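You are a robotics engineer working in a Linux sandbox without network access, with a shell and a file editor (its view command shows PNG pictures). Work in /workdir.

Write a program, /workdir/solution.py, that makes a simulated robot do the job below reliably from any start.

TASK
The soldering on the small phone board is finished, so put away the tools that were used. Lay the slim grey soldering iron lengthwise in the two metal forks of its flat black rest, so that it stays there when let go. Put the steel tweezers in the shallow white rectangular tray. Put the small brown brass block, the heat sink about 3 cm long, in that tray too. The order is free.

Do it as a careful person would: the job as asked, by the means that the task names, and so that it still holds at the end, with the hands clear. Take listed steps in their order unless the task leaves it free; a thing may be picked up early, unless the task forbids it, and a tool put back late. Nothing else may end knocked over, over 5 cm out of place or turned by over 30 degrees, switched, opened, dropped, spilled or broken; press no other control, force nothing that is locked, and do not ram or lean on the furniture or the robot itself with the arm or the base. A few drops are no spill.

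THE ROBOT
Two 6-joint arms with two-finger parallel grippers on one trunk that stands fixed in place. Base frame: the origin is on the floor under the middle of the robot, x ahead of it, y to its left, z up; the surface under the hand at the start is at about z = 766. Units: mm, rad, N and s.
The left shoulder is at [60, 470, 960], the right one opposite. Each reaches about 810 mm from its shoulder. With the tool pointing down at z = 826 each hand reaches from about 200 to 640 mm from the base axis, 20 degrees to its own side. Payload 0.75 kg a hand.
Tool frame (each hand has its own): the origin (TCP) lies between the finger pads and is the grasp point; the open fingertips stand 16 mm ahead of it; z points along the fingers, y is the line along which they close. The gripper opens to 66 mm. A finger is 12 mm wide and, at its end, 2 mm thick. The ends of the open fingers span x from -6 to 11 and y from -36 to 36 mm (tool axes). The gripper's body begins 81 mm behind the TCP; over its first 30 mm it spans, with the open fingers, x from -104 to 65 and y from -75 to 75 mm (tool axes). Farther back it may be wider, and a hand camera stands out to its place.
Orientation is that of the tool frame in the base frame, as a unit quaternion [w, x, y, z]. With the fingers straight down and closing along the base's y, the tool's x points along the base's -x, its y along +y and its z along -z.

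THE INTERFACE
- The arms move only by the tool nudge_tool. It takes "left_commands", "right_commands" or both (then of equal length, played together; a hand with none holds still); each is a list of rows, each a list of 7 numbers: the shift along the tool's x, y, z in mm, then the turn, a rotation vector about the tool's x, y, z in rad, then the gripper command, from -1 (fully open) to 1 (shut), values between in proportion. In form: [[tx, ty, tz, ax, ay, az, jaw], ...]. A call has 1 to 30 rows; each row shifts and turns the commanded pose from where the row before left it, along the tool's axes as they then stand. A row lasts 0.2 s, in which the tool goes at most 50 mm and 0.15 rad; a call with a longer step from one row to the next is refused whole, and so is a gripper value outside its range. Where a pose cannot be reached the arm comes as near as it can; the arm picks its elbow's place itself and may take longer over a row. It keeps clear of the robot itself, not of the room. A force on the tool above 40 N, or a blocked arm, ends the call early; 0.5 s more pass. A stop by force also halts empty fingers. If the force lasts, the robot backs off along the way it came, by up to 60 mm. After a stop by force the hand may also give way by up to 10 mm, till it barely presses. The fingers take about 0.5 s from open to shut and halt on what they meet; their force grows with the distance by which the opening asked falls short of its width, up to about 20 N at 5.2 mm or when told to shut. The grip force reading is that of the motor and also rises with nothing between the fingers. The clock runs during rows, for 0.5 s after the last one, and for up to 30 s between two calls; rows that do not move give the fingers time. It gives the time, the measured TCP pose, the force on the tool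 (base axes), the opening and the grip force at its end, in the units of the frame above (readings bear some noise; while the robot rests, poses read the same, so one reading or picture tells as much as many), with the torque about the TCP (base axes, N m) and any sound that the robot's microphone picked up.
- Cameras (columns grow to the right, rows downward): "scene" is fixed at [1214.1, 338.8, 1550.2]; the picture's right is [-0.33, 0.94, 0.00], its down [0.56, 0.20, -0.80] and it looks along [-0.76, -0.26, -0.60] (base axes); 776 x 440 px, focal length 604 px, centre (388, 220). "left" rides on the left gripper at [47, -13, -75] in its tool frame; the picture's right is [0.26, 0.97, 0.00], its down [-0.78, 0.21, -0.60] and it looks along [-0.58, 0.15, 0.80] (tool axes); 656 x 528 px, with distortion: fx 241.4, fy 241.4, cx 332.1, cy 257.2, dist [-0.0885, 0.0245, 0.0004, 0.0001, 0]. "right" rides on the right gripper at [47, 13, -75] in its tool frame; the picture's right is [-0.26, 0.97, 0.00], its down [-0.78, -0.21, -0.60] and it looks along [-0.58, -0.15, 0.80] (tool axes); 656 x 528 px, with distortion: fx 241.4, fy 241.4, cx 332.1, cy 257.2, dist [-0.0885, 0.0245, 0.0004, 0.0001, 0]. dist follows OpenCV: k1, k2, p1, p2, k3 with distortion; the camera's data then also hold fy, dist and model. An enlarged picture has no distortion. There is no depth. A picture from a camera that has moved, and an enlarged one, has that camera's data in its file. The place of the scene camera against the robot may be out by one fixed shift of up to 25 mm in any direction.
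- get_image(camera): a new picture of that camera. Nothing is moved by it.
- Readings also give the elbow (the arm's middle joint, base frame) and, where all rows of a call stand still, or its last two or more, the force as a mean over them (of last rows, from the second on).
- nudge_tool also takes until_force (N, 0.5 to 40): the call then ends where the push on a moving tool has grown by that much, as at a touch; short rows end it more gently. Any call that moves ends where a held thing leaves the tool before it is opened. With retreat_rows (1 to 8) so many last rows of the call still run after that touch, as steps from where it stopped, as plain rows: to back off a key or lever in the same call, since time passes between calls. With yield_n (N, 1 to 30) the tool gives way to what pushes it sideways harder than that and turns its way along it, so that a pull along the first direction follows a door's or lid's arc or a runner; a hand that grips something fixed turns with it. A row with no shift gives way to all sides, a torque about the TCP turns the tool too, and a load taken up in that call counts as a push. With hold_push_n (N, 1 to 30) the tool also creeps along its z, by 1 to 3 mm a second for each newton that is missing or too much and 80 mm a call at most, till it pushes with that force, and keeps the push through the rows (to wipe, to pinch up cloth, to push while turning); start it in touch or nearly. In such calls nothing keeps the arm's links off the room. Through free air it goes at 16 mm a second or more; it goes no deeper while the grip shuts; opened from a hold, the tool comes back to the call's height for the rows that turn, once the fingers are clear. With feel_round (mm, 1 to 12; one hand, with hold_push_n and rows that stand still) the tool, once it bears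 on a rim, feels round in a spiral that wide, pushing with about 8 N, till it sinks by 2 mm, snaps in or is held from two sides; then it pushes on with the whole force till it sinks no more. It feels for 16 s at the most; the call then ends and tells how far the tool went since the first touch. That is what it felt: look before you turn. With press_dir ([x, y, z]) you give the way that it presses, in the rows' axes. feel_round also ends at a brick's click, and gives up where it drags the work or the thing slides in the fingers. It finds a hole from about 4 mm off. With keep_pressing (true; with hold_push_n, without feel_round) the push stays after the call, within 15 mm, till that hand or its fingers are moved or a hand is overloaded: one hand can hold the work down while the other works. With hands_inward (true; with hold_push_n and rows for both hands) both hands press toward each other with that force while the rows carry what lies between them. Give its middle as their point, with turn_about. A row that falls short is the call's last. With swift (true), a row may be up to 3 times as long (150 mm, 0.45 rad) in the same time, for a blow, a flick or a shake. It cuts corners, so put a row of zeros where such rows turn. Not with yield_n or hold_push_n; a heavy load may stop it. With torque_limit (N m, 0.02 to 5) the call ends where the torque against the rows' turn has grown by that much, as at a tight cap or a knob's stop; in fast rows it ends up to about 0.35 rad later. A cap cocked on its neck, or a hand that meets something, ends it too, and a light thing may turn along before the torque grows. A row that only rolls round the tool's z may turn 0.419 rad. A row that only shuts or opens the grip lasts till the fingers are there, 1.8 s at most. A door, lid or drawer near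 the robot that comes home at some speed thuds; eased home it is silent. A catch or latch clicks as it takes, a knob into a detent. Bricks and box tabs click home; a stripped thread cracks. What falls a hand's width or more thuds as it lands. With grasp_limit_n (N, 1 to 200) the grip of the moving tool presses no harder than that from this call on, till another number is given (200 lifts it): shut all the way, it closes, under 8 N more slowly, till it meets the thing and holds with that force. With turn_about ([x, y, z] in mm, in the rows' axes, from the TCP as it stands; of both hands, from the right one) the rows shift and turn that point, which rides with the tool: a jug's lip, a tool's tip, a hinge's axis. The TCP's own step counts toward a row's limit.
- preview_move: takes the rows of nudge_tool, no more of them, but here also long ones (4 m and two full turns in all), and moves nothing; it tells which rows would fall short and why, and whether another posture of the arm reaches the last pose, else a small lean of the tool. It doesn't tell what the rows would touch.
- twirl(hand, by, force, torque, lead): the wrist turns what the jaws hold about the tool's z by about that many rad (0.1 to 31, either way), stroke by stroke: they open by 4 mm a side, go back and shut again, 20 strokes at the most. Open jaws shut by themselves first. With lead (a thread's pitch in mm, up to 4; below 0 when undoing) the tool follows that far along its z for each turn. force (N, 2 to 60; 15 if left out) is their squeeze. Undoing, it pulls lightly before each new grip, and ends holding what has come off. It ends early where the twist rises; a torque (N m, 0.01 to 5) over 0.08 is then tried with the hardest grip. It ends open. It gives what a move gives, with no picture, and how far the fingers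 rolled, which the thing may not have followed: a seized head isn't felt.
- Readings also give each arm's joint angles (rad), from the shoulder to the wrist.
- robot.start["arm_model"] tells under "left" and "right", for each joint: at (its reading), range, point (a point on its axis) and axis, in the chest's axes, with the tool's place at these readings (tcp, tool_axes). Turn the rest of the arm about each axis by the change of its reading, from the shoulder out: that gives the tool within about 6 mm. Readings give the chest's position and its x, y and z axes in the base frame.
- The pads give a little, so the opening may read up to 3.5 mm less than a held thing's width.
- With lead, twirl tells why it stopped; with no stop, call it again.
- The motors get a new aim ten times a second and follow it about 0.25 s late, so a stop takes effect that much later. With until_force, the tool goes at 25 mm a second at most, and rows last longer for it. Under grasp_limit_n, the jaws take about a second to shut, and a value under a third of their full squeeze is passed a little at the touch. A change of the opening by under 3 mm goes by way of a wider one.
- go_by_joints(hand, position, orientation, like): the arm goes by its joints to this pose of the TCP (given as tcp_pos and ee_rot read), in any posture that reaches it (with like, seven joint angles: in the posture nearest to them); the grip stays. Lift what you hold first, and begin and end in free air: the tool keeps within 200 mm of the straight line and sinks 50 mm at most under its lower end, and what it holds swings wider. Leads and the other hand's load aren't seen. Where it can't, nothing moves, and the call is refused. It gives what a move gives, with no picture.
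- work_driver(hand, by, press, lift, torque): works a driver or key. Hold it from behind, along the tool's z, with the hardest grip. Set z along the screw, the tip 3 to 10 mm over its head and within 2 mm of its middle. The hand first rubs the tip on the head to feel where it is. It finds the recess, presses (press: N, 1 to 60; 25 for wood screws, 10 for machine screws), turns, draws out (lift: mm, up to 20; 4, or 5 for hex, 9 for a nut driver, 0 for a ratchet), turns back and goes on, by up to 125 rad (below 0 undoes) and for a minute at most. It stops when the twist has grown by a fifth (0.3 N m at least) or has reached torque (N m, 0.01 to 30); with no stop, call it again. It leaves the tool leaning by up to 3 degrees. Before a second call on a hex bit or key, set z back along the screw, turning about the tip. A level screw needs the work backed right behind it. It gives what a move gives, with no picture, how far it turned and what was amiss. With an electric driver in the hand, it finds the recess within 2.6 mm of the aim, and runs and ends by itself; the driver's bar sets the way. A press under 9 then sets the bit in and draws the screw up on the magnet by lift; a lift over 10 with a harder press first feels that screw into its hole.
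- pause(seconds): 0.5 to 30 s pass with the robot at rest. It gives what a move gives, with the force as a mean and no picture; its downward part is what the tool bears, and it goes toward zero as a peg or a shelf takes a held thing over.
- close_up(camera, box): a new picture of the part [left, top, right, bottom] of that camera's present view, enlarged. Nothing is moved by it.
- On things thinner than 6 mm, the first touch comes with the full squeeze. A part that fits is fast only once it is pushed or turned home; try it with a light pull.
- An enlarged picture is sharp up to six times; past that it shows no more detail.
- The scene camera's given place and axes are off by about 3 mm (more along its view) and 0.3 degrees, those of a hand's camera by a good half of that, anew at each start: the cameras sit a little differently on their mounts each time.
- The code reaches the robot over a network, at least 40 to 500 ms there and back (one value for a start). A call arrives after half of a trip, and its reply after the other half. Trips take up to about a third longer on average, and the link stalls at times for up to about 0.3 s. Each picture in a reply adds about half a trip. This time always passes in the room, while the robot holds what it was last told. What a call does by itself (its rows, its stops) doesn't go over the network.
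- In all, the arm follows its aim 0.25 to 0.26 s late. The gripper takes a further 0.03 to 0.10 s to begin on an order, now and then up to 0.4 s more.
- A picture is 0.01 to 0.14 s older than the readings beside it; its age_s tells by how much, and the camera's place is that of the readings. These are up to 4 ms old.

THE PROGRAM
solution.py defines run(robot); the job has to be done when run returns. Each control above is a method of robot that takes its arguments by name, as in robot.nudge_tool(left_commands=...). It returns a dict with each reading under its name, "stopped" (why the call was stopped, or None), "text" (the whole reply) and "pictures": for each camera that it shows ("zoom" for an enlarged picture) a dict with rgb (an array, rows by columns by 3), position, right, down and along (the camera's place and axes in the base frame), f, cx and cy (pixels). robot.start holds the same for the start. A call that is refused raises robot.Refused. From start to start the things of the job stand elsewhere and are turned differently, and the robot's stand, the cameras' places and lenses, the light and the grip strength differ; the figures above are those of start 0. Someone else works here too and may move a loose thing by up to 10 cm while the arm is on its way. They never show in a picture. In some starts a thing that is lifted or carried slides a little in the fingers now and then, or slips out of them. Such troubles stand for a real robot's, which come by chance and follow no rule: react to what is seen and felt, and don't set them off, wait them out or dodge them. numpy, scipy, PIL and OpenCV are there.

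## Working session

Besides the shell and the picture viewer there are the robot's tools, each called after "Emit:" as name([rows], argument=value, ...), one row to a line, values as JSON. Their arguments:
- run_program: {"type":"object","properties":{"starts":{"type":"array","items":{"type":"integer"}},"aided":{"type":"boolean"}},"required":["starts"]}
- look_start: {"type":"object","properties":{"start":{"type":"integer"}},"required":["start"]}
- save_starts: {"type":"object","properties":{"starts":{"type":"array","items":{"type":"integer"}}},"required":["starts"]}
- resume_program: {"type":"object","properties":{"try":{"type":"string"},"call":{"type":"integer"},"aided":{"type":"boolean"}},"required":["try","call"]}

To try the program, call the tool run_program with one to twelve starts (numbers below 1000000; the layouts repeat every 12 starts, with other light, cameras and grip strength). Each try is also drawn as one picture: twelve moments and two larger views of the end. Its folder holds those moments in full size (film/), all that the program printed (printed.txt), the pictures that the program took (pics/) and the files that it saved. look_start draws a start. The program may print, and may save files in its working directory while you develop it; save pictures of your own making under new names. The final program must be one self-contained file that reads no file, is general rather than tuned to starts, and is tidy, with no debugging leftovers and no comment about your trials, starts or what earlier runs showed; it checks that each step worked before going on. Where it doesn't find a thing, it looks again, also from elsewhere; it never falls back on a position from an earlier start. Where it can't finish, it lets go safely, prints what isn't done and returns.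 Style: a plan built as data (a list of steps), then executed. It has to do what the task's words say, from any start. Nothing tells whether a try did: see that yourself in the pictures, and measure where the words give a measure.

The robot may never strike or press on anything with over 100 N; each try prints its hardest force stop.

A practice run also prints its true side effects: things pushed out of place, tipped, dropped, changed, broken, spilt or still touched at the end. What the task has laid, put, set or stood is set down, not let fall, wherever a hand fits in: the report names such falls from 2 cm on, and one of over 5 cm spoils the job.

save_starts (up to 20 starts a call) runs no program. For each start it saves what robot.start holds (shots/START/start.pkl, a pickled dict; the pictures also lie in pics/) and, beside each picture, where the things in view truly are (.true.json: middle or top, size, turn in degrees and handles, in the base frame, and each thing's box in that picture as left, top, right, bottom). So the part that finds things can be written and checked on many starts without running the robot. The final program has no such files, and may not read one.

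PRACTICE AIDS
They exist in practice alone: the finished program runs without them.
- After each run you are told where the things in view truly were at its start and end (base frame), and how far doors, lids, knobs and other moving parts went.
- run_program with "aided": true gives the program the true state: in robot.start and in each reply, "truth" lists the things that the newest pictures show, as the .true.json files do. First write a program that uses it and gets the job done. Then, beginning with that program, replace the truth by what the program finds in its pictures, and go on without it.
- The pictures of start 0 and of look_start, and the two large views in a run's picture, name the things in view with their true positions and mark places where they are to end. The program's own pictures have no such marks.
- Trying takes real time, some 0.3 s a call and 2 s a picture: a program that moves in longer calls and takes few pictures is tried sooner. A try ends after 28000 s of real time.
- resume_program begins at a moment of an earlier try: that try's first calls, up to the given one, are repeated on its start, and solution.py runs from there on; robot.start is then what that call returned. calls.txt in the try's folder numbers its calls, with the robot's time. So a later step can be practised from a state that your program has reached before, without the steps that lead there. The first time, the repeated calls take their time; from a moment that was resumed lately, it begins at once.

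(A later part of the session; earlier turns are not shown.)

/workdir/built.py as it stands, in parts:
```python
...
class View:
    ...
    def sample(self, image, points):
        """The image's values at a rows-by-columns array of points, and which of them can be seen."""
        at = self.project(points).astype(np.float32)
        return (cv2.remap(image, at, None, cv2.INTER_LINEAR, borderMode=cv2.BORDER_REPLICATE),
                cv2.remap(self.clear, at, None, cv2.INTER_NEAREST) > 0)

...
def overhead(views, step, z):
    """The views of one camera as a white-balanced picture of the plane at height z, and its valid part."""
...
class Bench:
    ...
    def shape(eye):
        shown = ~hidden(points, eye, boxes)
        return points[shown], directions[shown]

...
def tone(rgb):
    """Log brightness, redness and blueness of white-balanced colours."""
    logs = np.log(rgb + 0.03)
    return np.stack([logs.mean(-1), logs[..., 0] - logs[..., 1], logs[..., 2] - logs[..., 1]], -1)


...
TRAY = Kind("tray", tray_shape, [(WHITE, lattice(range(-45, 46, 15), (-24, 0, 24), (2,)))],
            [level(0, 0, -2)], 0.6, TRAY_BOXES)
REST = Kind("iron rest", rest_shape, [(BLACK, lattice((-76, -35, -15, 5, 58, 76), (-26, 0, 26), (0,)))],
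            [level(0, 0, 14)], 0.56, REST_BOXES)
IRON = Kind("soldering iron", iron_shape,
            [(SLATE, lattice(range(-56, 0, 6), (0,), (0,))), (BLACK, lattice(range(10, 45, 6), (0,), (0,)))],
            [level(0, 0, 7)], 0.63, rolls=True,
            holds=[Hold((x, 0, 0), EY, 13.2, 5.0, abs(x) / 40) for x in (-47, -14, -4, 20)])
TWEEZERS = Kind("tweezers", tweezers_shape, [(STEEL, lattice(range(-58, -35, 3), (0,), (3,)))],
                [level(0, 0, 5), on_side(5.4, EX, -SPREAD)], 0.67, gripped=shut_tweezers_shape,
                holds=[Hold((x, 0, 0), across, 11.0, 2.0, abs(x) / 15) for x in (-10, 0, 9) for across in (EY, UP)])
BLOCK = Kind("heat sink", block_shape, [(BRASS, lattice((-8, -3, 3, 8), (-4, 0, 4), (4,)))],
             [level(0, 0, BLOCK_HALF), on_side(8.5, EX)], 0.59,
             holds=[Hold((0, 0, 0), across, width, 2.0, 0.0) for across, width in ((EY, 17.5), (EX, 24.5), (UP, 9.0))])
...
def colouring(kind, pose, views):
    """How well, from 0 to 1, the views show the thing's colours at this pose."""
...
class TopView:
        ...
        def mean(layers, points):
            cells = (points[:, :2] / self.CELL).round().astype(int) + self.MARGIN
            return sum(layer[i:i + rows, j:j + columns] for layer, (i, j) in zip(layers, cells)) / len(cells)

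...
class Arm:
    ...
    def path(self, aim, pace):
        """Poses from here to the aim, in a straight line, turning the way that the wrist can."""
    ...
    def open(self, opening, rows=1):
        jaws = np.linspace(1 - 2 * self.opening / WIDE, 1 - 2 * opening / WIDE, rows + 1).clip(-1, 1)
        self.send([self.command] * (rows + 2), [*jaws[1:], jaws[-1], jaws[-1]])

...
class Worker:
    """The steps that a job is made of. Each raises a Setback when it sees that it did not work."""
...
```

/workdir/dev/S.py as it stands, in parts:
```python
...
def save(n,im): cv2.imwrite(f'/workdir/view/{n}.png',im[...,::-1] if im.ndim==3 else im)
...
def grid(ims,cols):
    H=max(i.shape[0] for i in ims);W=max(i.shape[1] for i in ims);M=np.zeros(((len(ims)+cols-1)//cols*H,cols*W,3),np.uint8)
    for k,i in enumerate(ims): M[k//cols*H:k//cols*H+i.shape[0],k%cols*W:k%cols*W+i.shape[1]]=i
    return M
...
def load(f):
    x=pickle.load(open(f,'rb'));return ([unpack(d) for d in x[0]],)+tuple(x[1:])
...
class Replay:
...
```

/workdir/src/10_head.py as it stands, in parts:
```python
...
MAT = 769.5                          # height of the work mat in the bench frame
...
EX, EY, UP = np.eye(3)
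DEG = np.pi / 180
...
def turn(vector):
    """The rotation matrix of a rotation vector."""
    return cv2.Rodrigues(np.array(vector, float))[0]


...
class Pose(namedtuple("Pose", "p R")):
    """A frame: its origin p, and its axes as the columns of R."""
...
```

```bash
cd /workdir && grep -v "locate\|TRUTH\|rough" runs/009_start31/log.txt | sed -n '/choose_grasp tweezers/,$p' | cut -c1-210 | head -150
```

```text
107 262s STEP choose_grasp tweezers
107 262s grasp left ((0 0 0) [0. 1. 0.] 11. 2. 0.) 8.354 [398.86 150.45 788.67] yaw -98 z [ 0.01  0.09 -1.  ] span 482 q [-0.76  0.87  1.3   0.01  1.    0.86]
107 262s STEP approach tweezers
108 268s   stroke right 3 [ 0 -1 -1  0  1  0] [ 0.2 -4.3  2.9 -2.3  3.   2.4] miss [-0.41 -1.    1.28]
109 273s   stroke right 16 [-1 -1  1 -1  1 -1] [ 2.1 20.7 -6.3 -3.6  3.   2.4] miss [ 1.89  2.06 -4.42]
111 281s   stroke left 23 [ 1  1 -1  1 -1  1] [ 2.6  4.6 -9.3 -5.5  5.8  4.1] miss [ 1.16 -0.79  0.33]
113 285s   stroke left 6 [ 1  1  1  0 -1 -1] [-2.5  1.5 -2.4  2.   6.1 -6.9] miss [-1.   -0.19 -0.06]
115 285s confirm tweezers 0.76 [-0.1  -0.17 -0.09  0.39  0.03 -0.28] [399.37 154.92 774.53]
116 289s   stroke left 7 [-1  1  1  1 -1 -1] [-3.8 -2.4  5.8  1.7 -2.2 -1.4] miss [-1.94 -0.2  -0.32]
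117 291s   stroke left 3 [-1 -1  1  0 -1  0] [-2.8 -3.1  7.2  1.7 -4.8 -0.4] miss [-1.54  0.   -0.32]
118 293s   stroke left 3 [-1 -1  1  0 -1  0] [  1.5  -0.8 -12.5  -1.    4.6   5.4] miss [ 3.06 -2.2   3.48]
119 295s   stroke left 4 [ 1 -1 -1  0  1  1] [-0.8 -1.1 -4.9  1.6  3.3  1.7] miss [ 0.86 -1.    1.78]
121 295s confirm tweezers 0.72 [-0.13 -0.15  0.1   0.2   0.1   0.07] [399.24 154.77 774.63]
122 299s   stroke left 6 [-1  1 -1  1 -1  0] [ 1.4  1.   3.8 -2.8 -0.8  1.9] miss [-0.88  1.09 -1.42]
123 301s   stroke left 3 [ 1  1  1 -1  0  0] [ 1.1 -0.2 -0.5  3.9 -1.7 -0.5] miss [1.22 0.49 0.18]
124 302s   stroke left 3 [1 0 0 1 0 0] [ 1.8  0.6 -1.5  1.7  0.7  1.3] miss [1.02 0.59 0.08]
125 304s   stroke left 3 [ 1  1 -1  0  0  0] [-1.2 -0.3  0.7  3.9 -0.7 -2.9] miss [ 0.02  0.09 -0.02]
127 304s confirm tweezers 0.71 [-0.02  0.01 -0.09  0.1   0.01 -0.11] [399.22 154.77 774.53]
128 308s   stroke left 5 [-1  1  1  1 -1  0] [ 0.6  1.1  2.6 -3.7 -7.7  4.9] miss [ 0.06 -0.52 -1.2 ]
129 310s   stroke left 4 [ 1  1  1 -1 -1  1] [ 1.1 -1.4  2.5 -1.4 -7.3  7. ] miss [ 0.76 -0.32 -0.  ]
130 312s   stroke left 4 [ 1 -1  1  0 -1  1] [ 1.2 -0.4 -1.6 -1.2  1.9  1.4] miss [0.46 0.08 0.6 ]
130 312s STEP take tweezers
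130 312s at grasp [-0.43 -0.1  -0.57  0.   -0.   -0.  ]
131 316s closed 1.3
132 318s   stroke left 8 [ 0 -1 -1  0  1  0] [  0.8 -15.3   3.5  -1.9   1.9   3.4] miss [ 0.61 -0.54  6.43]
133 321s   stroke left 5 [ 1 -1  1  0  0  1] [ 0.1  0.9 -7.7  1.1  8.8  1.2] miss [ 0.81 -0.44  1.53]
135 321s inspect tweezers (0.65 0.69 0.69 0.69 0.69 0.49 0.51) [0.17 0.06 1.77 0.01 0.96 1.41] [398.54 155.41 786.1 ] opening 1.3
135 321s STEP carry tweezers
135 321s berth 8.729 [-2.99 -4.26  7.  ] 30.387 [452.21 225.4  790.42] yaw -59 z [-0.08  0.   -1.  ] span 482 q [-0.52  0.87  1.3  -0.12  1.02  0.5 ]
136 326s   stroke left 4 [ 0 -1 -1  0  1  0] [-0.4 -0.5 -1.   0.7 -4.6  0.9] miss [ 0.9  -0.97  0.43]
137 332s   stroke left 24 [ 1  1 -1 -1 -1 -1] [ 1.6 -2.4  6.2  3.1  2.7 -4.2] miss [-1.44  2.28 -0.44]
137 332s STEP set_down tweezers
139 332s inspect tweezers (0.46 0.58 0.43 0.57 0.6 0.52 0.58) [ 1.47  0.71  4.2   0.04 -1.35 -0.29] [450.58 228.18 795.6 ] opening 1.3
139 332s confirm tray 0.75 [-0.75  0.51 -0.63  0.35  0.62 -0.06] [452.47 226.01 767.5 ]
140 336s   stroke left 6 [-1  1 -1  1  1 -1] [ 0.6  6.5 -4.6  3.3 -1.5  3. ] miss [ 1.23  0.31 -2.03]
141 338s   stroke left 3 [ 1  1 -1  1  0  1] [-0.5 -2.4 -1.   1.3  1.6  1.6] miss [ 0.33 -0.19  1.37]
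142 340s   stroke left 3 [ 0 -1  0  0  0  0] [-0.2 -2.6  0.4  3.5  6.3 -1.1] miss [-0.67  0.91  1.17]
143 342s   stroke left 3 [ 0 -1  0  1  1  0] [-0.2 -1.5  1.2  0.9 -1.6 -1.2] miss [0.13 0.01 0.37]
145 342s inspect tweezers (0.55 0.58 0.58 0.53 0.58 0.53 0.57) [-0.18  0.03  0.06  0.   -0.14 -0.03] [448.46 229.13 788.04] opening 1.3
145 342s confirm tray 0.78 [-0.65  0.21 -0.79 -0.36  0.51  0.14] [451.82 226.22 766.72]
146 346s   stroke left 7 [ 1  1  1 -1 -1  1] [ 0.2 -2.5  1.6  0.8  5.5 -5.7] miss [-0.99  0.77  0.9 ]
147 348s   stroke left 4 [ 0 -1  1  0  1 -1] [ 1.2  0.7  3.8 -3.8 -1.5  2.6] miss [-0.99  0.47 -1.2 ]
148 350s   stroke left 3 [ 1  1  1 -1  0  0] [ 0.1 -0.1  0.2  1.   0.7  0.6] miss [-0.09  0.27  0.  ]
150 350s inspect tweezers (0.52 0.52 0.38 0.47 0.53 0.49 0.53) [0.01 0.03 0.01 0.   0.31 0.05] [447.66 229.26 777.64] opening 1.3
150 350s confirm tray 0.8 [-0.06  0.11  0.01 -0.1   0.18  0.01] [451.77 226.33 766.73]
151 354s   stroke left 5 [ 1  1  1 -1 -1  1] [ 1.7  4.3 -3.2 -0.4  0.8 -2.1] miss [ 0.66  0.47 -1.24]
152 356s   stroke left 3 [ 1  1 -1  0  0  0] [-1.6 -1.7 -0.3 -0.6 -0.4 -2.7] miss [-0.04 -0.93  0.86]
153 358s   stroke left 3 [-1 -1  0  0  0  0] [-0.6  3.2  1.4 -0.5  5.4  1. ] miss [-2.04  0.67 -1.74]
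153 358s at berth [ 2.19 -0.85  1.65 -0.   -0.01  0.  ]
153 358s STEP let_go tweezers
154 360s opened 19.5 19.
155 364s   stroke left 11 [ 0 -1 -1  1  1 -1] [ 0.4 -4.5  5.2 -3.2 -0.5  1.4] miss [-1.11  0.16  0.89]
155 364s STEP check tweezers
157 364s confirm tray 0.78 [ 1.16 -0.67  1.27  0.32 -0.44  0.25] [452.93 225.66 768.  ]
157 364s confirm tweezers 0.69 [ 0.11 -2.45 -2.09  0.69 -0.1   0.97] [449.98 226.27 773.28]
157 364s check True [-0.47 -3.03  5.25]@31.2,[0.01 0.22]
157 364s STEP choose_grasp heat sink
157 364s grasp left ((0 0 0) [0. 1. 0.] 17.5 2. 0.) 6.716 [534.02 149.79 788.14] yaw 84 z [-0.03 -0.26 -0.97] span 555 q [-0.49  1.12  0.83 -0.34  1.08 -1.87]
157 364s STEP approach heat sink
158 369s   stroke left 5 [ 0 -1 -1  0  1 -1] [ 0.5  3.7 -0.5 -2.3  3.  -0.5] miss [-0.8   0.17 -1.54]
160 379s   stroke left 35 [-1 -1  1 -1 -1 -1] [  2.4 -14.5  21.6  -3.3  -7.6   4.8] miss [-1.66  1.94  1.89]
162 383s   stroke left 6 [ 1  1  1 -1 -1  1] [  0.2  -9.9 -11.9   1.4   7.1   1.8] miss [ 2.96 -1.36  9.26]
163 385s   stroke left 4 [ 0 -1 -1  0  1  0] [ 0.4  5.3 -2.3 -1.2 -2.4  1. ] miss [ 0.46 -0.16 -2.24]
165 385s confirm heat sink 0.71 [-0.25  0.23 -0.24  0.    0.06  0.34] [533.07 143.34 774.11]
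166 390s   stroke left 8 [-1  1  1 -1 -1  1] [-0.5 -0.3 -0.1 -1.7 -3.2 -4.7] miss [ 0.41 -0.78  0.36]
168 390s confirm heat sink 0.67 [ 0.2  -0.1   0.   -0.02  0.02 -0.63] [533.26 143.24 774.12]
169 393s   stroke left 6 [-1  1  1 -1 -1  1] [-1.6  3.8  5.9  0.4 -1.3  1.3] miss [-2.37  0.34 -4.04]
170 396s   stroke left 4 [-1  1  1  0  0  0] [ 0.6 -0.5  4.9 -0.8 -9.2 -2.7] miss [ 0.63  0.24 -1.04]
171 397s   stroke left 3 [ 1  0  1  0 -1  0] [-1.6  1.8  0.1 -0.  -2.3 -2.4] miss [-0.37 -0.76 -1.04]
172 399s   stroke left 3 [-1  1  0  0 -1  0] [-2.   0.  -0.9  2.4  4.2 -2.6] miss [-1.07 -0.46  0.06]
174 399s confirm heat sink 0.66 [ 0.12  0.05 -0.07 -0.02  0.   -0.62] [533.39 143.28 774.05]
175 403s   stroke left 5 [-1  1 -1  0  0  1] [ 1.   1.6 -4.   2.1 -1.3  0.6] miss [1.51 0.3  0.17]
176 405s   stroke left 3 [ 1  1 -1  1  0  0] [-2.1 -1.7  7.4 -0.  -2.8 -0.1] miss [-1.89 -0.3  -1.23]
177 407s   stroke left 4 [-1 -1  1  0 -1  0] [-1.7  2.5 -5.7 -0.9  2.8  2.8] miss [ 0.01 -1.4   0.27]
177 407s STEP take heat sink
177 407s at grasp [ 0.    1.39 -0.24  0.    0.    0.  ]
178 410s closed 16.6
179 413s   stroke left 8 [ 0 -1 -1  1  1 -1] [ 0.2 -6.8  8.7 -2.8 -5.9 -3.4] miss [-0.36 -0.01  1.48]
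181 413s inspect heat sink (0.66 0.71 0.71 0.71 0.69 0.69 0.7) [ 0.52 -0.01 -1.15 -0.01 -0.48 -4.76] [532.34 143.13 788.25] opening 16.6
181 413s STEP carry heat sink
181 413s berth 4.244 [-34.71   9.31   6.5 ] -3.174 [463.49 269.2  785.32] yaw 83 z [-0.04 -0.29 -0.96] span 440 q [-0.31  0.79  1.52 -0.47  0.8  -1.51]
182 418s   stroke left 4 [ 0 -1 -1  1  1 -1] [-0.5 -0.3 -5.4  1.5  1.5  3. ] miss [ 1.03 -0.66  1.74]
183 422s   stroke left 16 [ 1 -1  1 -1 -1  1] [-0.4  4.9  1.9  2.6 -2.4 -0.7] miss [-0.87  0.63 -2.89]
183 422s STEP set_down heat sink
185 422s inspect heat sink (0.58 0.63 0.63 0.64 0.62 0.6 0.63) [-0.5  -0.51  0.48 -0.02  0.77  0.85] [464.31 260.75 810.1 ] opening 16.6
185 422s confirm tray 0.71 [ 0.37  0.04 -0.03  0.05 -0.5  -0.32] [453.3  225.7  767.96]
186 427s   stroke left 9 [-1  1  1  1 -1 -1] [-1.4  2.4 -1.   3.1 -1.1 -4.1] miss [-0.05 -0.18 -1.  ]
188 427s inspect heat sink (0.62 0.63 0.51 0.65 0.62 0.64 0.63) [-0.17 -0.03  0.2  -0.    0.12  0.3 ] [462.9  260.77 788.18] opening 16.4
188 427s confirm tray 0.69 [ 0.04  0.06 -0.05  0.1  -0.15 -0.02] [453.34 225.76 767.91]
189 432s   stroke left 7 [-1  1  1  0 -1  0] [ 0.9 -1.  -5.8  2.1  0.2  1.8] miss [ 2.44 -0.1   1.78]
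190 434s   stroke left 4 [ 1 -1 -1  1  0  0] [ 0.2  4.3 -1.8  8.1  3.  -9.4] miss [-0.56  1.2  -1.92]
191 436s   stroke left 4 [ 0  1 -1  1  1 -1] [ 1.   2.4 -4.3 -0.1  2.9 -5. ] miss [ 0.84 -0.   -0.02]
193 436s inspect heat sink (0.58 0.6 0.53 0.6 0.6 0.59 0.6) [-0.18 -0.04  0.28 -0.    0.52  0.36] [462.08 260.69 777.15] opening 16.4
193 436s confirm tray 0.7 [-0.15  0.15 -0.26  0.05 -0.01 -0.01] [453.19 225.92 767.65]
194 440s   stroke left 6 [-1  1 -1  1 -1 -1] [ 2.6  4.2 -1.2 -2.2  4.  -0.3] miss [-0.5   0.89 -1.54]
195 442s   stroke left 4 [ 1  1 -1 -1  1  0] [ 0.8  1.4  1.8  4.1 -2.5  1.7] miss [-0.2   1.19 -1.24]
196 444s   stroke left 3 [ 1  1  1  1 -1  0] [ 0.6 -0.1  2.   4.3  1.6  2. ] miss [-0.9   1.09 -0.64]
196 444s at berth [ 0.94 -1.19  0.64 -0.   -0.    0.  ]
196 444s STEP let_go heat sink
197 448s opened 25.5 25.5
198 452s   stroke left 12 [ 1 -1 -1  1  1 -1] [-1.8  6.1  0.2  0.1 -0.4 -3.3] miss [-1.1  -0.45 -2.86]
198 452s STEP check heat sink
200 452s confirm tray 0.71 [ 1.09 -0.08 -0.11 -0.19  0.15 -0.18] [454.28 225.84 767.54]
200 452s confirm heat sink 0.65 [-1.02  1.46 -1.4  -0.3   0.08 -0.68] [462.63 260.99 772.45]
200 452s check True [-35.06   8.02   5.99]@-3.4,[0.3  0.18]
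200 452s STEP review soldering iron
201 456s   stroke left 5 [ 1 -1 -1  1  1 -1] [-0.2 -1.6 -4.8 -2.1  4.2 -3.4] miss [ 0.8  -0.89  2.18]
202 462s   stroke left 23 [-1 -1 -1  1  1  1] [  0.9  14.3  -7.2 -12.2   5.9   4.6] miss [-0.51 -2.74 -2.16]
204 464s confirm iron rest 0.66 [-0.44 -0.06 -0.82 -0.7   0.49 -0.14] [451.18 -52.69 785.01]
204 464s confirm soldering iron 0.76 [0.01 0.22 0.03 0.07 0.17 0.08] [424.24 -34.46 805.84]
204 464s check True [-30.22   2.44  23.92]@6.0,[ 0.13 15.79]
204 464s STEP review tweezers
205 464s confirm tray 0.76 [ 0.09 -0.05  0.06 -0.07 -0.04  0.03] [454.37 225.79 767.61]
205 464s confirm tweezers 0.77 [ 0.4   0.84 -0.21  1.04  0.04 -1.26] [450.38 227.12 773.07]
205 464s check True [-1.13 -4.03  5.47]@30.5,[-1.26  0.26]
205 464s STEP review heat sink
206 464s confirm tray 0.77 [ 0.05 -0.03  0.04 -0.03 -0.02  0.04] [454.42 225.76 767.65]
206 464s confirm heat sink 0.68 [ 0.02  0.26 -0.34 -0.17 -0.25 -0.14] [462.65 261.25 772.11]
206 464s check True [-35.39   7.95   5.6 ]@-3.6,[0.36 0.36]
206 464s END real 899.218 cpu 192.136
```

View /workdir/runs/009_start31/film.png

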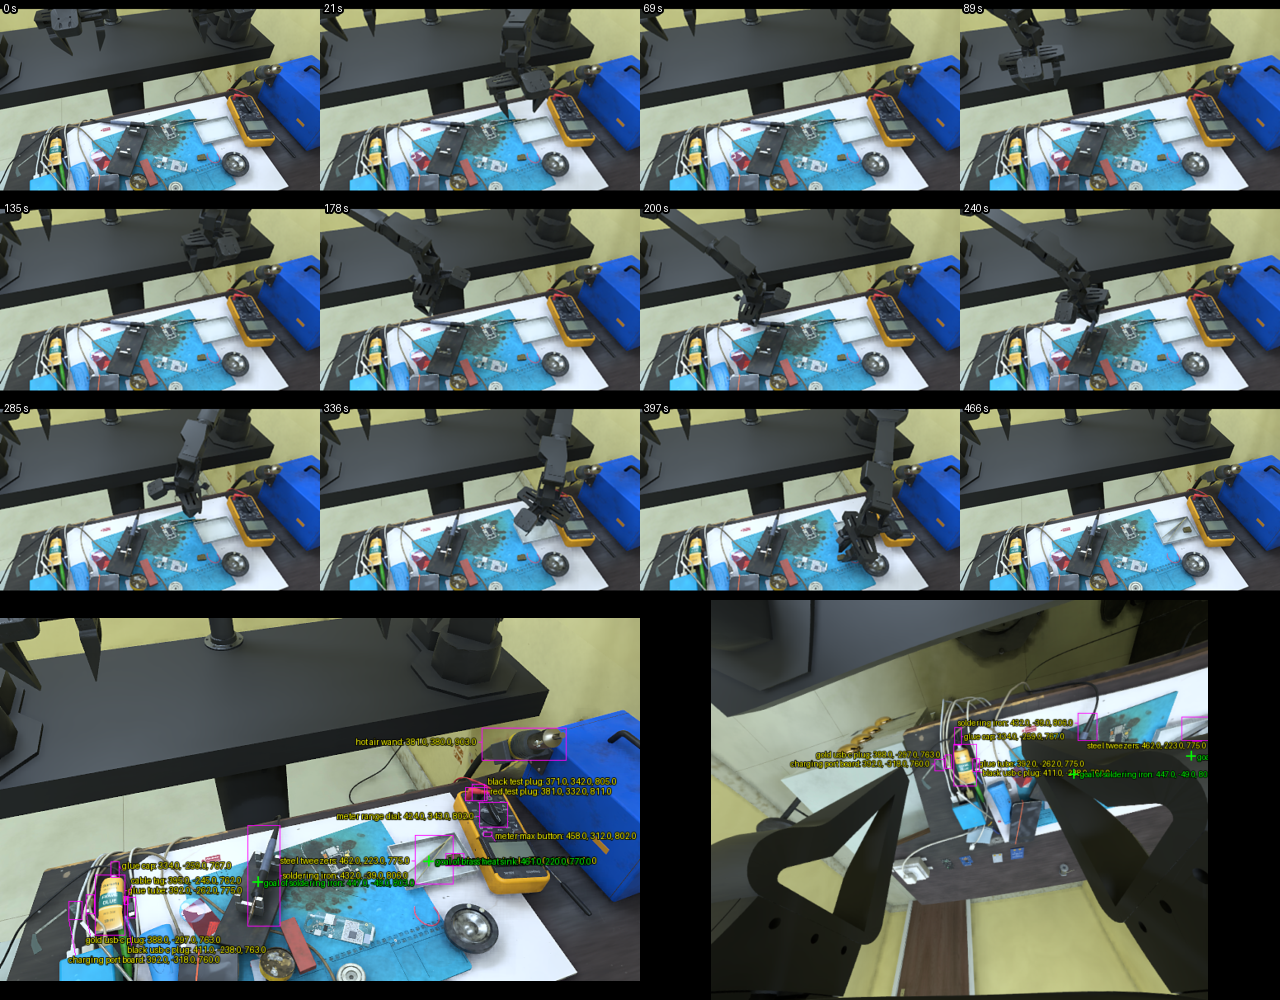

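```bash
cd /workdir && grep -v "locate\|TRUTH\|stroke" runs/009_start31/log.txt | sed -n '1,/choose_grasp tweezers/p' | cut -c1-210 | head -90; ls runs/009_start31/film runs/009_start31/pics | head -90 | tr '\n' ' '; python3 - <<'E'
import json
for s in (0,3,7,11):
  for c in ('scene','left'):
    for t in json.load(open(f'/workdir/shots/{s}/pics/000_{c}.true.json'))['things']:
        if 'wand' in t['name'] or 'station' in t['name'] or 'multimeter' in t['name']: print(s,c,{k:v for k,v in t.items() if k!='box'})
E
```

```text
0 0s STEP look_round soldering iron
23 39s mount left [ 1.6  -0.59 -1.78] 0.88
23 39s mount right [ 0.84 -0.3  -0.96] 0.873
23 39s scale 4 [98.63 98.63 96.47 96.39]
23 39s   rough tray 0.712 [452.9  225.24 767.61]@-90.3,[2.06 0.1 ]
23 39s detect tray 0.712 [452.9  225.24 767.61]@89.7,[-2.06 -0.1 ]
23 39s   rough iron rest 0.517 [451.99 -52.77 784.66]@-30.1,[4.41 3.67]
23 39s   rough iron rest 0.345 [426.88 -38.19 784.05]@149.8,[-5.68 -4.28]
23 39s   rough iron rest 0.515 [451.98 -52.77 784.67]@-30.1,[4.41 3.67]
23 39s   rough iron rest 0.517 [451.99 -52.78 784.63]@-30.1,[4.39 3.66]
23 39s   rough iron rest 0.296 [449.11 -52.48 794.65]@-29.6,[-0.55  1.76]
23 39s   rough iron rest 0.153 [437.81 -52.86 808.43]@-27.9,[-1.62 -3.31]
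23 39s detect iron rest 0.517 [451.99 -52.77 784.67]@-30.1,[4.42 3.68]
23 39s scale (0.998 0.993)
23 39s   survey left [380.8 141.1 947. ] ([-3.97  9.09  0.73  3.85 -1.81 -2.77] [0.96 0.9  0.59])
23 39s   survey left [499.9 130.1 938.1] ([-6.4   5.91  1.75  4.3  -2.01 -2.04] [1.27 0.86 0.69])
23 39s   survey right [358.4 -69.8 946.6] ([-12.24  11.77   2.78   3.73   0.49  -4.68] [1.7  1.41 0.72])
23 39s   survey right [439.8 -70.4 938.9] ([-13.2   11.18   2.77   4.42   0.11  -3.97] [1.54 0.98 0.6 ])
23 39s STEP find soldering iron
23 39s   rough iron rest 0.505 [451.93 -53.21 785.24]@-30.1,[4.68 3.73]
23 39s   rough iron rest 0.286 [425.04 -38.19 783.07]@149.8,[-3.92 -5.03]
23 39s   rough iron rest 0.505 [451.93 -53.21 785.25]@-30.1,[4.68 3.74]
23 39s   rough iron rest 0.507 [451.96 -53.24 785.06]@-30.1,[4.53 3.65]
23 39s   rough iron rest 0.294 [449.04 -53.23 794.88]@-29.5,[-0.34  1.65]
23 39s   rough iron rest 0.173 [465.75 -49.62 814.49]@-31.6,[-0.19  6.05]
23 39s detect iron rest 0.507 [451.96 -53.24 785.06]@-30.1,[4.53 3.65]
43 98s   survey left [348.1 201.1 952.2] ([-4.84 10.19 -1.91  3.91 -1.72 -3.19] [1.14 1.55 0.88])
43 98s   survey left [471.9 192.8 938.2] ([-5.94  6.18  0.61  4.45 -1.41 -2.72] [1.47 1.13 0.78])
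43 98s   survey right [ 336.  -153.8  948.1] ([-13.39  12.48   2.09   3.56   0.04  -4.91] [3.15 1.76 1.9 ])
43 98s   survey right [ 417.6 -150.   937.2] ([-13.88  10.44   1.37   4.48  -0.21  -4.21] [2.36 1.29 1.01])
43 98s   rough iron rest 0.511 [452.07 -53.17 785.28]@-30.0,[4.63 3.6 ]
43 98s   rough iron rest 0.173 [600.82 356.22 784.35]@6.3,[-0.96  1.31]
43 98s   rough iron rest 0.331 [453.82 -54.17 787.59]@-29.8,[2.84 0.84]
43 98s   rough iron rest 0.509 [451.99 -53.13 785.36]@-30.0,[4.8  3.71]
43 98s   rough iron rest 0.226 [445.92 -41.27 803.91]@149.5,[-3.34 -3.6 ]
43 98s   rough iron rest 0.191 [475.07 -55.84 815.05]@-28.7,[2.08 1.49]
43 98s detect iron rest 0.508 [451.99 -53.13 785.37]@-30.0,[4.81 3.7 ]
43 98s   rough soldering iron 0.438 [328.7  -82.88 771.54]@-117.3,[-5.53 -0.05]
43 98s   rough soldering iron 0.511 [352.53 -30.11 772.58]@66.9,[0.91 0.03]
43 98s detect soldering iron 0.652 [355.42 -30.19 776.02]@64.8,[3.67 0.14]
43 98s STEP find tweezers
43 98s   rough tray 0.734 [453.01 225.65 767.83]@89.7,[-1.85  0.05]
43 98s detect tray 0.735 [453.02 225.64 767.85]@-90.3,[ 1.85 -0.06]
43 98s   rough tweezers 0.715 [399.29 155.01 774.41]@-97.6,[-0.03  3.03]
43 98s detect tweezers 0.715 [399.29 155.01 774.41]@-97.6,[-0.03  3.03]
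43 98s STEP find heat sink
43 98s   rough heat sink 0.529 [533.26 143.13 774.26]@-96.0,[0.25 0.88]
43 98s   rough heat sink 0.529 [533.26 143.14 774.26]@-96.0,[0.26 0.87]
43 98s   rough heat sink 0.307 [ 282.27 -187.61  780.61]@-96.8,[-0.59 57.27]
43 98s   rough heat sink 0.37 [533.9  142.52 774.34]@-99.6,[ 1.02 57.1 ]
43 98s   rough heat sink 0.307 [ 285.03 -185.18  782.  ]@-108.1,[1.02 2.49]
43 98s   rough heat sink 0.301 [ 282.12 -184.9   792.13]@-96.1,[-1.32 57.27]
43 98s   rough heat sink 0.529 [533.25 143.14 774.23]@-96.0,[0.25 0.87]
43 98s   rough heat sink 0.326 [ 282.67 -189.68  764.52]@-96.0,[-6.22 56.94]
43 98s   rough heat sink 0.279 [ 284.9  -182.87  795.72]@-107.6,[1.   2.04]
43 98s   rough heat sink 0.272 [ 281.82 -182.76  804.96]@-94.8,[ 0.14 57.29]
43 98s   rough heat sink 0.281 [ 284.68 -180.74  808.29]@-108.3,[0.71 2.35]
43 98s   rough heat sink 0.252 [ 281.55 -179.16  817.09]@-92.9,[-1.75 57.27]
43 98s detect heat sink 0.529 [533.29 143.13 774.25]@-96.0,[0.26 1.12]
63 157s   survey left [348.  199.9 952.5] ([-5.03 10.13 -1.3   3.97 -1.61 -3.24] [1.11 1.43 0.88])
63 157s   survey left [472.5 193.3 939.1] ([-5.26  6.64  0.08  4.25 -1.2  -2.86] [1.53 1.13 0.89])
63 157s   survey right [ 339.7 -152.5  949.1] ([-13.09  11.59   1.31   3.74  -0.07  -4.78] [3.26 1.68 1.73])
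63 157s   survey right [ 419.5 -150.5  938.4] ([-13.88  10.36   1.63   4.38  -0.25  -4.14] [2.34 1.26 1.03])
63 157s confirm iron rest 0.68 [-0.02  0.02 -0.    0.06 -0.06 -0.01] [451.97 -53.12 785.37]
63 157s confirm soldering iron 0.79 [ 0.12 -0.1   0.16 -0.1   0.04  0.1 ] [355.53 -30.29 776.17]
63 157s confirm tray 0.74 [ 0.21 -0.14  0.28 -0.05 -0.03 -0.01] [453.23 225.5  768.13]
63 157s confirm tweezers 0.66 [ 0.19  0.07  0.21 -0.15 -0.09  0.09] [399.47 155.09 774.62]
63 157s   rough heat sink 0.569 [533.29 143.11 774.36]@-96.0,[0.45 0.72]
63 157s   rough heat sink 0.569 [533.29 143.11 774.35]@-96.0,[0.43 0.68]
63 157s   rough heat sink 0.453 [ 292.12 -285.91  777.01]@-90.6,[-0.19 57.27]
63 157s   rough heat sink 0.41 [534.03 142.41 775.19]@-98.4,[ 0.87 56.63]
63 157s   rough heat sink 0.397 [ 468.66 -265.93  776.23]@-3.9,[-9.   -0.22]
63 157s   rough heat sink 0.45 [ 291.86 -280.76  785.89]@-90.5,[-1.02 57.26]
63 157s   rough heat sink 0.569 [533.28 143.12 774.33]@-96.0,[0.43 0.68]
63 157s   rough heat sink 0.466 [ 292.31 -290.2   769.96]@-90.6,[ 0.47 57.27]
63 157s   rough heat sink 0.383 [ 461.05 -260.85  785.15]@0.0,[-4.7  -1.27]
63 157s   rough heat sink 0.445 [ 291.53 -273.86  796.92]@-90.4,[-2.21 57.23]
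63 157s   rough heat sink 0.397 [ 455.49 -253.02  801.03]@-0.6,[-8.75 -7.43]
63 157s   rough heat sink 0.448 [ 291.2  -267.52  807.92]@-90.2,[-3.49 57.17]
63 157s detect heat sink 0.57 [533.32 143.11 774.36]@-96.0,[0.27 0.91]
63 157s STEP choose_grasp soldering iron
63 157s grasp right ((-47 0 0) [0. 1. 0.] 13.2 5. 1.175) 2.101 [337.15 -69.5  784.26] yaw 65 z [-0.  0. -1.] span 494 q [ 0.95  0.92  1.23 -0.04  1.04 -0.26]
63 157s STEP approach soldering iron
69 184s confirm soldering iron 0.81 [ 0.12  0.14  0.07  0.27 -0.11 -0.19] [355.65 -30.15 776.24]
75 194s confirm soldering iron 0.79 [ 0.06 -0.02  0.05 -0.02  0.01  0.  ] [355.72 -30.17 776.3 ]
79 200s confirm soldering iron 0.78 [-0.21  0.04 -0.21 -0.11  0.05  0.07] [355.51 -30.13 776.09]
82 208s STEP take soldering iron
82 208s at grasp [ 1.14  0.58  0.33  0.   -0.    0.  ]
83 210s closed 11.7
87 216s inspect soldering iron (0.84 0.85 0.85 0.62 0.84 0.82 0.62) [ 0.07 -0.01 -0.53  0.    0.29 -0.32] [357.5  -31.31 787.78] opening 11.7
runs/009_start31/film: 00_0s.png 01_21s.png 02_69s.png 03_89s.png 04_135s.png 05_178s.png 06_200s.png 07_240s.png 08_285s.png 09_336s.png 10_397s.png 11_466s.png  runs/009_start31/pics: 000_left.json 000_left.png 000_right.json 000_right.png 000_scene.json 000_scene.png 005_zoom.json 005_zoom.png 006_zoom.json 006_zoom.png 007_zoom.json 007_zoom.png 008_zoom.json 008_zoom.png 009_zoom.json 009_zoom.png 010_zoom.json 010_zoom.png 013_left.json 013_left.png 014_zoom.json 014_zoom.png 016_left.json 016_left.png 017_zoom.json 017_zoom.png 022_right.json 022_right.png 023_zoom.json 023_zoom.png 025_right.json 025_right.png 026_zoom.json 026_zoom.png 029_zoom.json 029_zoom.png 031_zoom.json 031_zoom.png 032_zoom.json 032_zoom.png 033_zoom.json 033_zoom.png 034_zoom.json 034_zoom.png 035_zoom.json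 035_zoom.png 038_left.json 038_left.png 039_zoom.json 039_zoom.png 041_left.json 041_left.png 042_zoom.json 042_zoom.png 047_right.json 047_right.png 048_zoom.json 048_zoom.png 050_right.json 050_right.png 051_zoom.json 051_zoom.png 054_zoom.json 054_zoom.png 056_zoom.json 056_zoom.png 057_zoom.json 057_zoom.png 058_zoom.json 058_zoom.png 059_zoom.json 059_zoom.png 060_zoom.json 060_zoom.png 062_left.json 3 scene {'name': 'hot air wand', 'centre': [382.0, 331.0, 902.0], 'size': [44.0, 260.0, 42.0], 'yaw': -96.0, 'tilt': 47, 'foot_top_z': [792.0, 1013.0]}
3 scene {'name': 'multimeter', 'centre': [457.0, 286.0, 781.0], 'size': [87.0, 192.0, 33.0], 'yaw': -99.0, 'tilt': 5, 'foot_top_z': [759.0, 803.0]}
3 left {'name': 'hot air wand', 'centre': [382.0, 331.0, 902.0], 'size': [44.0, 260.0, 42.0], 'yaw': -96.0, 'tilt': 47, 'foot_top_z': [792.0, 1013.0]}
3 left {'name': 'multimeter', 'centre': [457.0, 286.0, 781.0], 'size': [87.0, 192.0, 33.0], 'yaw': -99.0, 'tilt': 5, 'foot_top_z': [759.0, 803.0]}
7 scene {'name': 'hot air wand', 'centre': [382.0, 381.0, 902.0], 'size': [44.0, 260.0, 42.0], 'yaw': -96.0, 'tilt': 47, 'foot_top_z': [792.0, 1013.0]}
7 left {'name': 'hot air wand', 'centre': [382.0, 381.0, 902.0], 'size': [44.0, 260.0, 42.0], 'yaw': -96.0, 'tilt': 47, 'foot_top_z': [792.0, 1013.0]}
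11 scene {'name': 'hot air wand', 'centre': [432.0, 431.0, 902.0], 'size': [44.0, 260.0, 42.0], 'yaw': -96.0, 'tilt': 47, 'foot_top_z': [792.0, 1013.0]}
11 scene {'name': 'multimeter', 'centre': [507.0, 386.0, 781.0], 'size': [87.0, 192.0, 33.0], 'yaw': -99.0, 'tilt': 5, 'foot_top_z': [759.0, 803.0]}
11 left {'name': 'hot air wand', 'centre': [432.0, 431.0, 902.0], 'size': [44.0, 260.0, 42.0], 'yaw': -96.0, 'tilt': 47, 'foot_top_z': [792.0, 1013.0]}
11 left {'name': 'multimeter', 'centre': [507.0, 386.0, 781.0], 'size': [87.0, 192.0, 33.0], 'yaw': -99.0, 'tilt': 5, 'foot_top_z': [759.0, 803.0]}
```

```bash
cd /workdir && cat > dev/t29.py <<'E'
import S
from S import *
fs=sorted(glob.glob('runs/009_start31/film/*.png')); ims=[cv2.imread(f)[...,::-1] for f in fs]; print(ims[0].shape)
H,W=ims[0].shape[:2]
save('a',grid([cv2.resize(i[int(.28*H):int(.55*H),int(.68*W):int(.92*W)],None,fx=2,fy=2) for i in ims],4))
r=Replay('runs/009_start31'); w=Worker(r); print(w.arms[0].links, w.eyes.scene.white)
for s,f in [(31,'runs/009_start31/survey023.pkl')]+[(s,f'dev/sv/{s}.pkl') for s in (3,5,20,21,22,23,24)]:
    views,n=load(f)[:2]; out=[]
    for vs in (views[:n],views[n:n+1],views[n+2:n+3],views[n+4:n+5],views[n+6:n+7]):
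        pic,valid=overhead(vs,3.0,MAT); px=pic[valid]; m=px.min(1)
        out.append(px[m>=np.percentile(m,90)].mean(0))
    print(s,*out)
E
python3 dev/t29.py; grep -h "detect" runs/009_start3{,2,3,4,6}/log.txt | cut -c1-50 | awk '{printf "%s ", $0; if (NR%3==0) print ""}'
```

```text
(400, 640, 3)
[305.82 300.06 199.71] [251.27 255.27 255.27]
31 [0.96 0.99 0.99] [0.98 1.   1.  ] [1.   0.99 1.  ] [0.98 0.99 1.  ] [0.95 0.96 0.99]
3 [0.92 0.91 0.91] [0.97 0.98 0.98] [0.99 0.98 0.99] [0.99 0.99 0.99] [0.97 0.97 0.97]
5 [0.96 0.95 0.93] [0.99 0.99 0.98] [1. 1. 1.] [0.99 0.99 0.98] [0.95 0.94 0.93]
20 [1. 1. 1.] [0.99 0.99 0.99] [0.99 0.99 0.99] [0.96 0.95 0.99] [0.96 0.95 0.96]
21 [0.93 0.92 0.92] [0.97 0.97 0.96] [1.01 1.   1.  ] [0.96 0.96 0.97] [0.92 0.92 0.92]
22 [1.01 1.   1.01] [0.98 0.98 0.98] [0.98 0.98 0.98] [0.99 0.99 0.99] [0.97 0.97 0.97]
23 [0.97 0.96 0.96] [0.98 0.98 0.99] [0.98 0.99 1.  ] [0.97 0.97 0.97] [0.95 0.96 0.96]
24 [0.99 0.99 0.98] [0.99 0.99 0.98] [1.   0.99 1.  ] [0.97 0.97 0.97] [0.95 0.95 0.95]
22 30s detect tray 0.744 [442.15 160.51 767.67]@-9 22 30s detect iron rest 0.647 [ 443.45 -116.97  78 22 30s detect iron rest 0.644 [ 443.51 -116.85  78 
22 30s detect soldering iron 0.706 [349.04 -96.97  22 30s detect tray 0.762 [442.18 160.43 767.75]@90 22 30s detect tweezers 0.734 [388.81  89.14 774.57 
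22 30s detect heat sink 0.649 [592.22  47.78 773.3 140 257s detect heat sink 0.676 [593.97  88.56 773 23 35s detect tray 0.851 [503.49 227.82 768.24]@-9 
23 35s detect iron rest 0.656 [504.16 -48.45 786.7 23 35s detect iron rest 0.68 [504.09 -48.73 786.81 23 35s detect soldering iron 0.808 [409.64 -28.65  
23 35s detect tray 0.85 [503.51 228.15 768.35]@-90 23 35s detect tweezers 0.734 [449.56 156.11 774.13 23 35s detect heat sink 0.772 [562.82 130.07 774.2 
135 274s detect heat sink 0.684 [526.78  94.33 773 23 31s detect tray 0.763 [451.71 223.2  767.71]@90 23 31s detect iron rest 0.672 [452.15 -54.41 785.5 
23 31s detect iron rest 0.696 [451.89 -54.77 786.4 23 31s detect soldering iron 0.746 [354.6  -32.35  23 31s detect tray 0.751 [451.73 223.46 767.9 ]@90 
23 31s detect tweezers 0.733 [398.25 152.05 774.29 23 31s detect heat sink 0.671 [593.84 114.43 774.5 140 259s detect heat sink 0.697 [583.08 162.44 774 
23 31s detect tray 0.686 [448.49 184.87 765.55]@90 23 31s detect iron rest 0.667 [450.35 -93.73 786.8 23 31s detect iron rest 0.658 [450.62 -93.04 786.5 
23 31s detect soldering iron 0.744 [356.03 -72.86  23 31s detect tray 0.723 [448.93 184.24 766.15]@-8 23 31s detect tweezers 0.745 [395.7  112.21 774.2  
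23 31s detect heat sink 0.594 [528.9   81.02 774.3 21 32s detect tray 0.766 [445.94 222.96 767.78]@-8 21 32s detect iron rest 0.654 [446.17 -55.7  786.2 
21 32s detect iron rest 0.652 [446.2  -55.53 786.1 21 32s detect soldering iron 0.731 [348.98 -33.15  21 32s detect tray 0.775 [445.93 222.76 767.72]@90 
21 32s detect tweezers 0.77 [392.41 151.15 774.32] 21 32s detect heat sink 0.722 [584.07  91.73 774.3 
```

View /workdir/view/a.png

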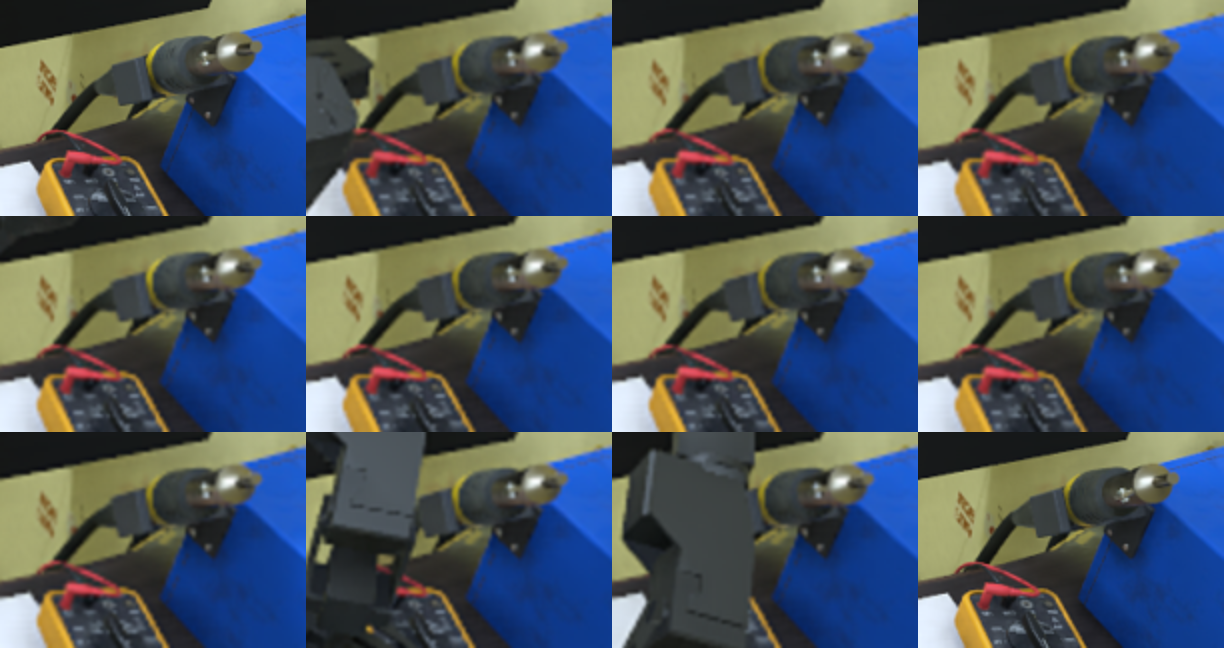

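```bash
cd /workdir && cat > dev/t30.py <<'E'
import S,re
from S import *
rows={}
def poses(d):
    P={}
    for l in open(d+'/log.txt'):
        m=re.search(r'^2\d \d+s detect ([a-z ]+) [\d.]+ \[([^\]]*)\]@([-\d.]+),\[([^\]]*)\]',l)
        if m:
            p=np.array(m[2].split(),float); t=np.array(m[4].split(),float)*DEG
            P[m[1]]=(p,turn(float(m[3])*DEG*UP)@turn([t[1],-t[0],0]))
    return P
L=[(s,load(f'dev/sv/{s}.pkl')) for s in (3,5,20,21,22,23,24,25,26,27,28,29)]+[(s,load(sorted(glob.glob(f'runs/009_start{s}/survey*'))[0])+(poses(f'runs/009_start{s}'),)) for s in (31,32,33,34,36)]
for s,(views,n,P) in L:
    if s>30:
        pk=[dict(rgb=cv2.imencode('.png', v.rgb)[1], clear=cv2.imencode('.png', v.clear)[1], pose=tuple(v.pose), focal=v.focal, centre=v.centre, dist=v.dist, white=v.white) for v in views]
        pickle.dump((pk,n,P),open(f'dev/sv/{s}.pkl','wb'))
    line=f'{s:2d} '
    for kind,i in ((REST,0),(IRON,0),(IRON,1),(BLOCK,0)):
        pose=Pose(*P[kind.name]); paint,pts=kind.paints[i]
        for vs in (views[:n],views[n:]):
            T=np.vstack([tone(rgb[seen]/v.white) for v in vs for rgb,seen in [v.sample(v.rgb,pose(pts)[None])]])
            line+=('%4.0f%4.0f%4.0f '%tuple(np.median(T,0)*100) if len(T) else ' '*13)
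        line+='%.2f|'%colouring(kind,pose,views)
    print(line, '%.2f %.2f'%tuple(colouring(k,Pose(*P[k.name]),views) for k in (TRAY,TWEEZERS)))
E
python3 dev/t30.py
```

```text
 3 -127  -0  -3 -110  -2   0 0.88| -88  -7  15  -66  -8  15 0.80|-175  -5  -2 -121  -3   5 0.80| -67   4 -25  -83   5 -27 0.73| 0.98 0.71
 5 -111   1  -2  -97   1  -3 0.73| -73  -6  14  -51  -5   9 0.78|-135  -1   0 -108  -1  -2 0.78| -76   7 -33  -68   7 -31 0.79| 0.94 0.85
20  -94  -1   2 -102   0   2 0.81| -47  -6  14  -55  -5  15 0.88|-106  -3   3 -119  -1   5 0.88| -54   6 -27  -63   6 -29 0.63| 0.96 0.81
21 -116  -0  -0 -109  -1   1 0.92| -80  -8  17  -65  -8  15 0.90|-145  -5   3 -123  -3   3 0.90| -92   5 -33  -80   6 -29 0.90| 0.97 0.93
22 -107  -1   1  -99  -2   0 0.89| -58  -8  16  -62  -8  15 0.94|-119  -3   3 -119  -4   4 0.94| -66   5 -28  -47   4 -25 0.54| 0.98 0.75
23 -106  -3   2 -103  -4   1 0.88| -57  -7  15  -61  -9  15 0.93|-123  -5   6 -114  -5   3 0.93| -64   4 -26  -93   1 -28 0.82| 0.95 0.88
24 -123  -2  -1  -94  -2  -0 0.81| -53  -7  12  -66  -9  16 0.92|-112  -3   1 -121  -4   5 0.92| -97   7 -40  -66   6 -30 0.88| 0.98 0.84
25 -129  -3  -2 -111  -1   1 0.90| -75  -9  17  -60  -8  15 0.89|-140  -5   7 -119  -4   4 0.89|-110   5 -39  -85   6 -26 0.86| 0.97 0.91
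26 -111  -1  -1 -110  -2   1 0.91| -74  -7  17  -63  -8  15 0.87|-145  -5   4 -121  -3   4 0.87| -65   5 -27  -79   5 -27 0.77| 0.98 0.75
27 -116   2  -3 -100   0  -2 0.75| -66  -5  14  -54  -6  12 0.84|-140   0  -4 -111  -2   2 0.84| -76   7 -31  -69   5 -28 0.78| 0.97 0.66
28 -110  -2  -0 -106  -3   1 0.90| -67  -8  15  -56  -9  15 0.88|-128  -5   4 -114  -4   4 0.88| -62   4 -26  -87   4 -28 0.79| 0.97 0.80
29 -100  -3   3 -100  -2   1 0.86| -51  -9  17  -57  -9  17 0.87|-105  -5   7 -109  -4   5 0.87| -79   5 -28  -69   6 -27 0.74| 0.96 0.84Traceback (most recent call last):
  File "/workdir/dev/t30.py", line 19, in <module>
    pose=Pose(*P[kind.name]); paint,pts=kind.paints[i]
               ~^^^^^^^^^^^
KeyError: 'soldering iron'
```

```bash
cd /workdir && sed -i "s/r'^2\\\\d /r'^\\\\d\\\\d /; s/for s in (3,5,20,21,22,23,24,25,26,27,28,29)\]/for s in ()]/" dev/t30.py && python3 dev/t30.py; python3 - <<'E'
import sys; sys.path.insert(0,'/workdir/dev')
from S import *
views,n,P=load('dev/sv/31.pkl')
save('a',grid([cv2.resize(v.rgb,(580,330)) for v in views[:n]][:4]+[cv2.resize(views[n+1].rgb,(410,330)),cv2.resize(views[n+5].rgb,(410,330))],2))
E
```

```text
31  -97 -10   7  -92  -7   9 0.38| -61 -18  23  -49 -14  21 0.39|-125 -14  12 -103  -9  11 0.39| -80  -3 -27  -67   2 -22 0.52| 0.78 0.89
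32 -107  -1  -1 -106  -2   2 0.91| -52  -8  15  -62  -7  15 0.95|-116  -4   5 -126  -3   3 0.95| -94   6 -39  -75   6 -28 0.90| 0.98 0.85
33 -128  -1  -2 -110  -2   2 0.92| -69  -7  16  -65  -9  15 0.92|-134  -4   4 -128  -4   4 0.92|-117   6 -39  -88   5 -27 0.87| 0.93 0.91
34 -116  -2  -0 -108   0   0 0.90| -48  -7  14  -67  -6  15 0.87|-108  -4   4 -129  -1   4 0.87| -96   6 -40  -44   5 -26 0.50| 0.92 0.65
36 -122  -1   1 -109  -2   0 0.93| -80  -9  17  -63  -9  16 0.91|-148  -6   5 -126  -4   4 0.91| -87   6 -29  -84   6 -29 0.89| 0.97 0.91
```

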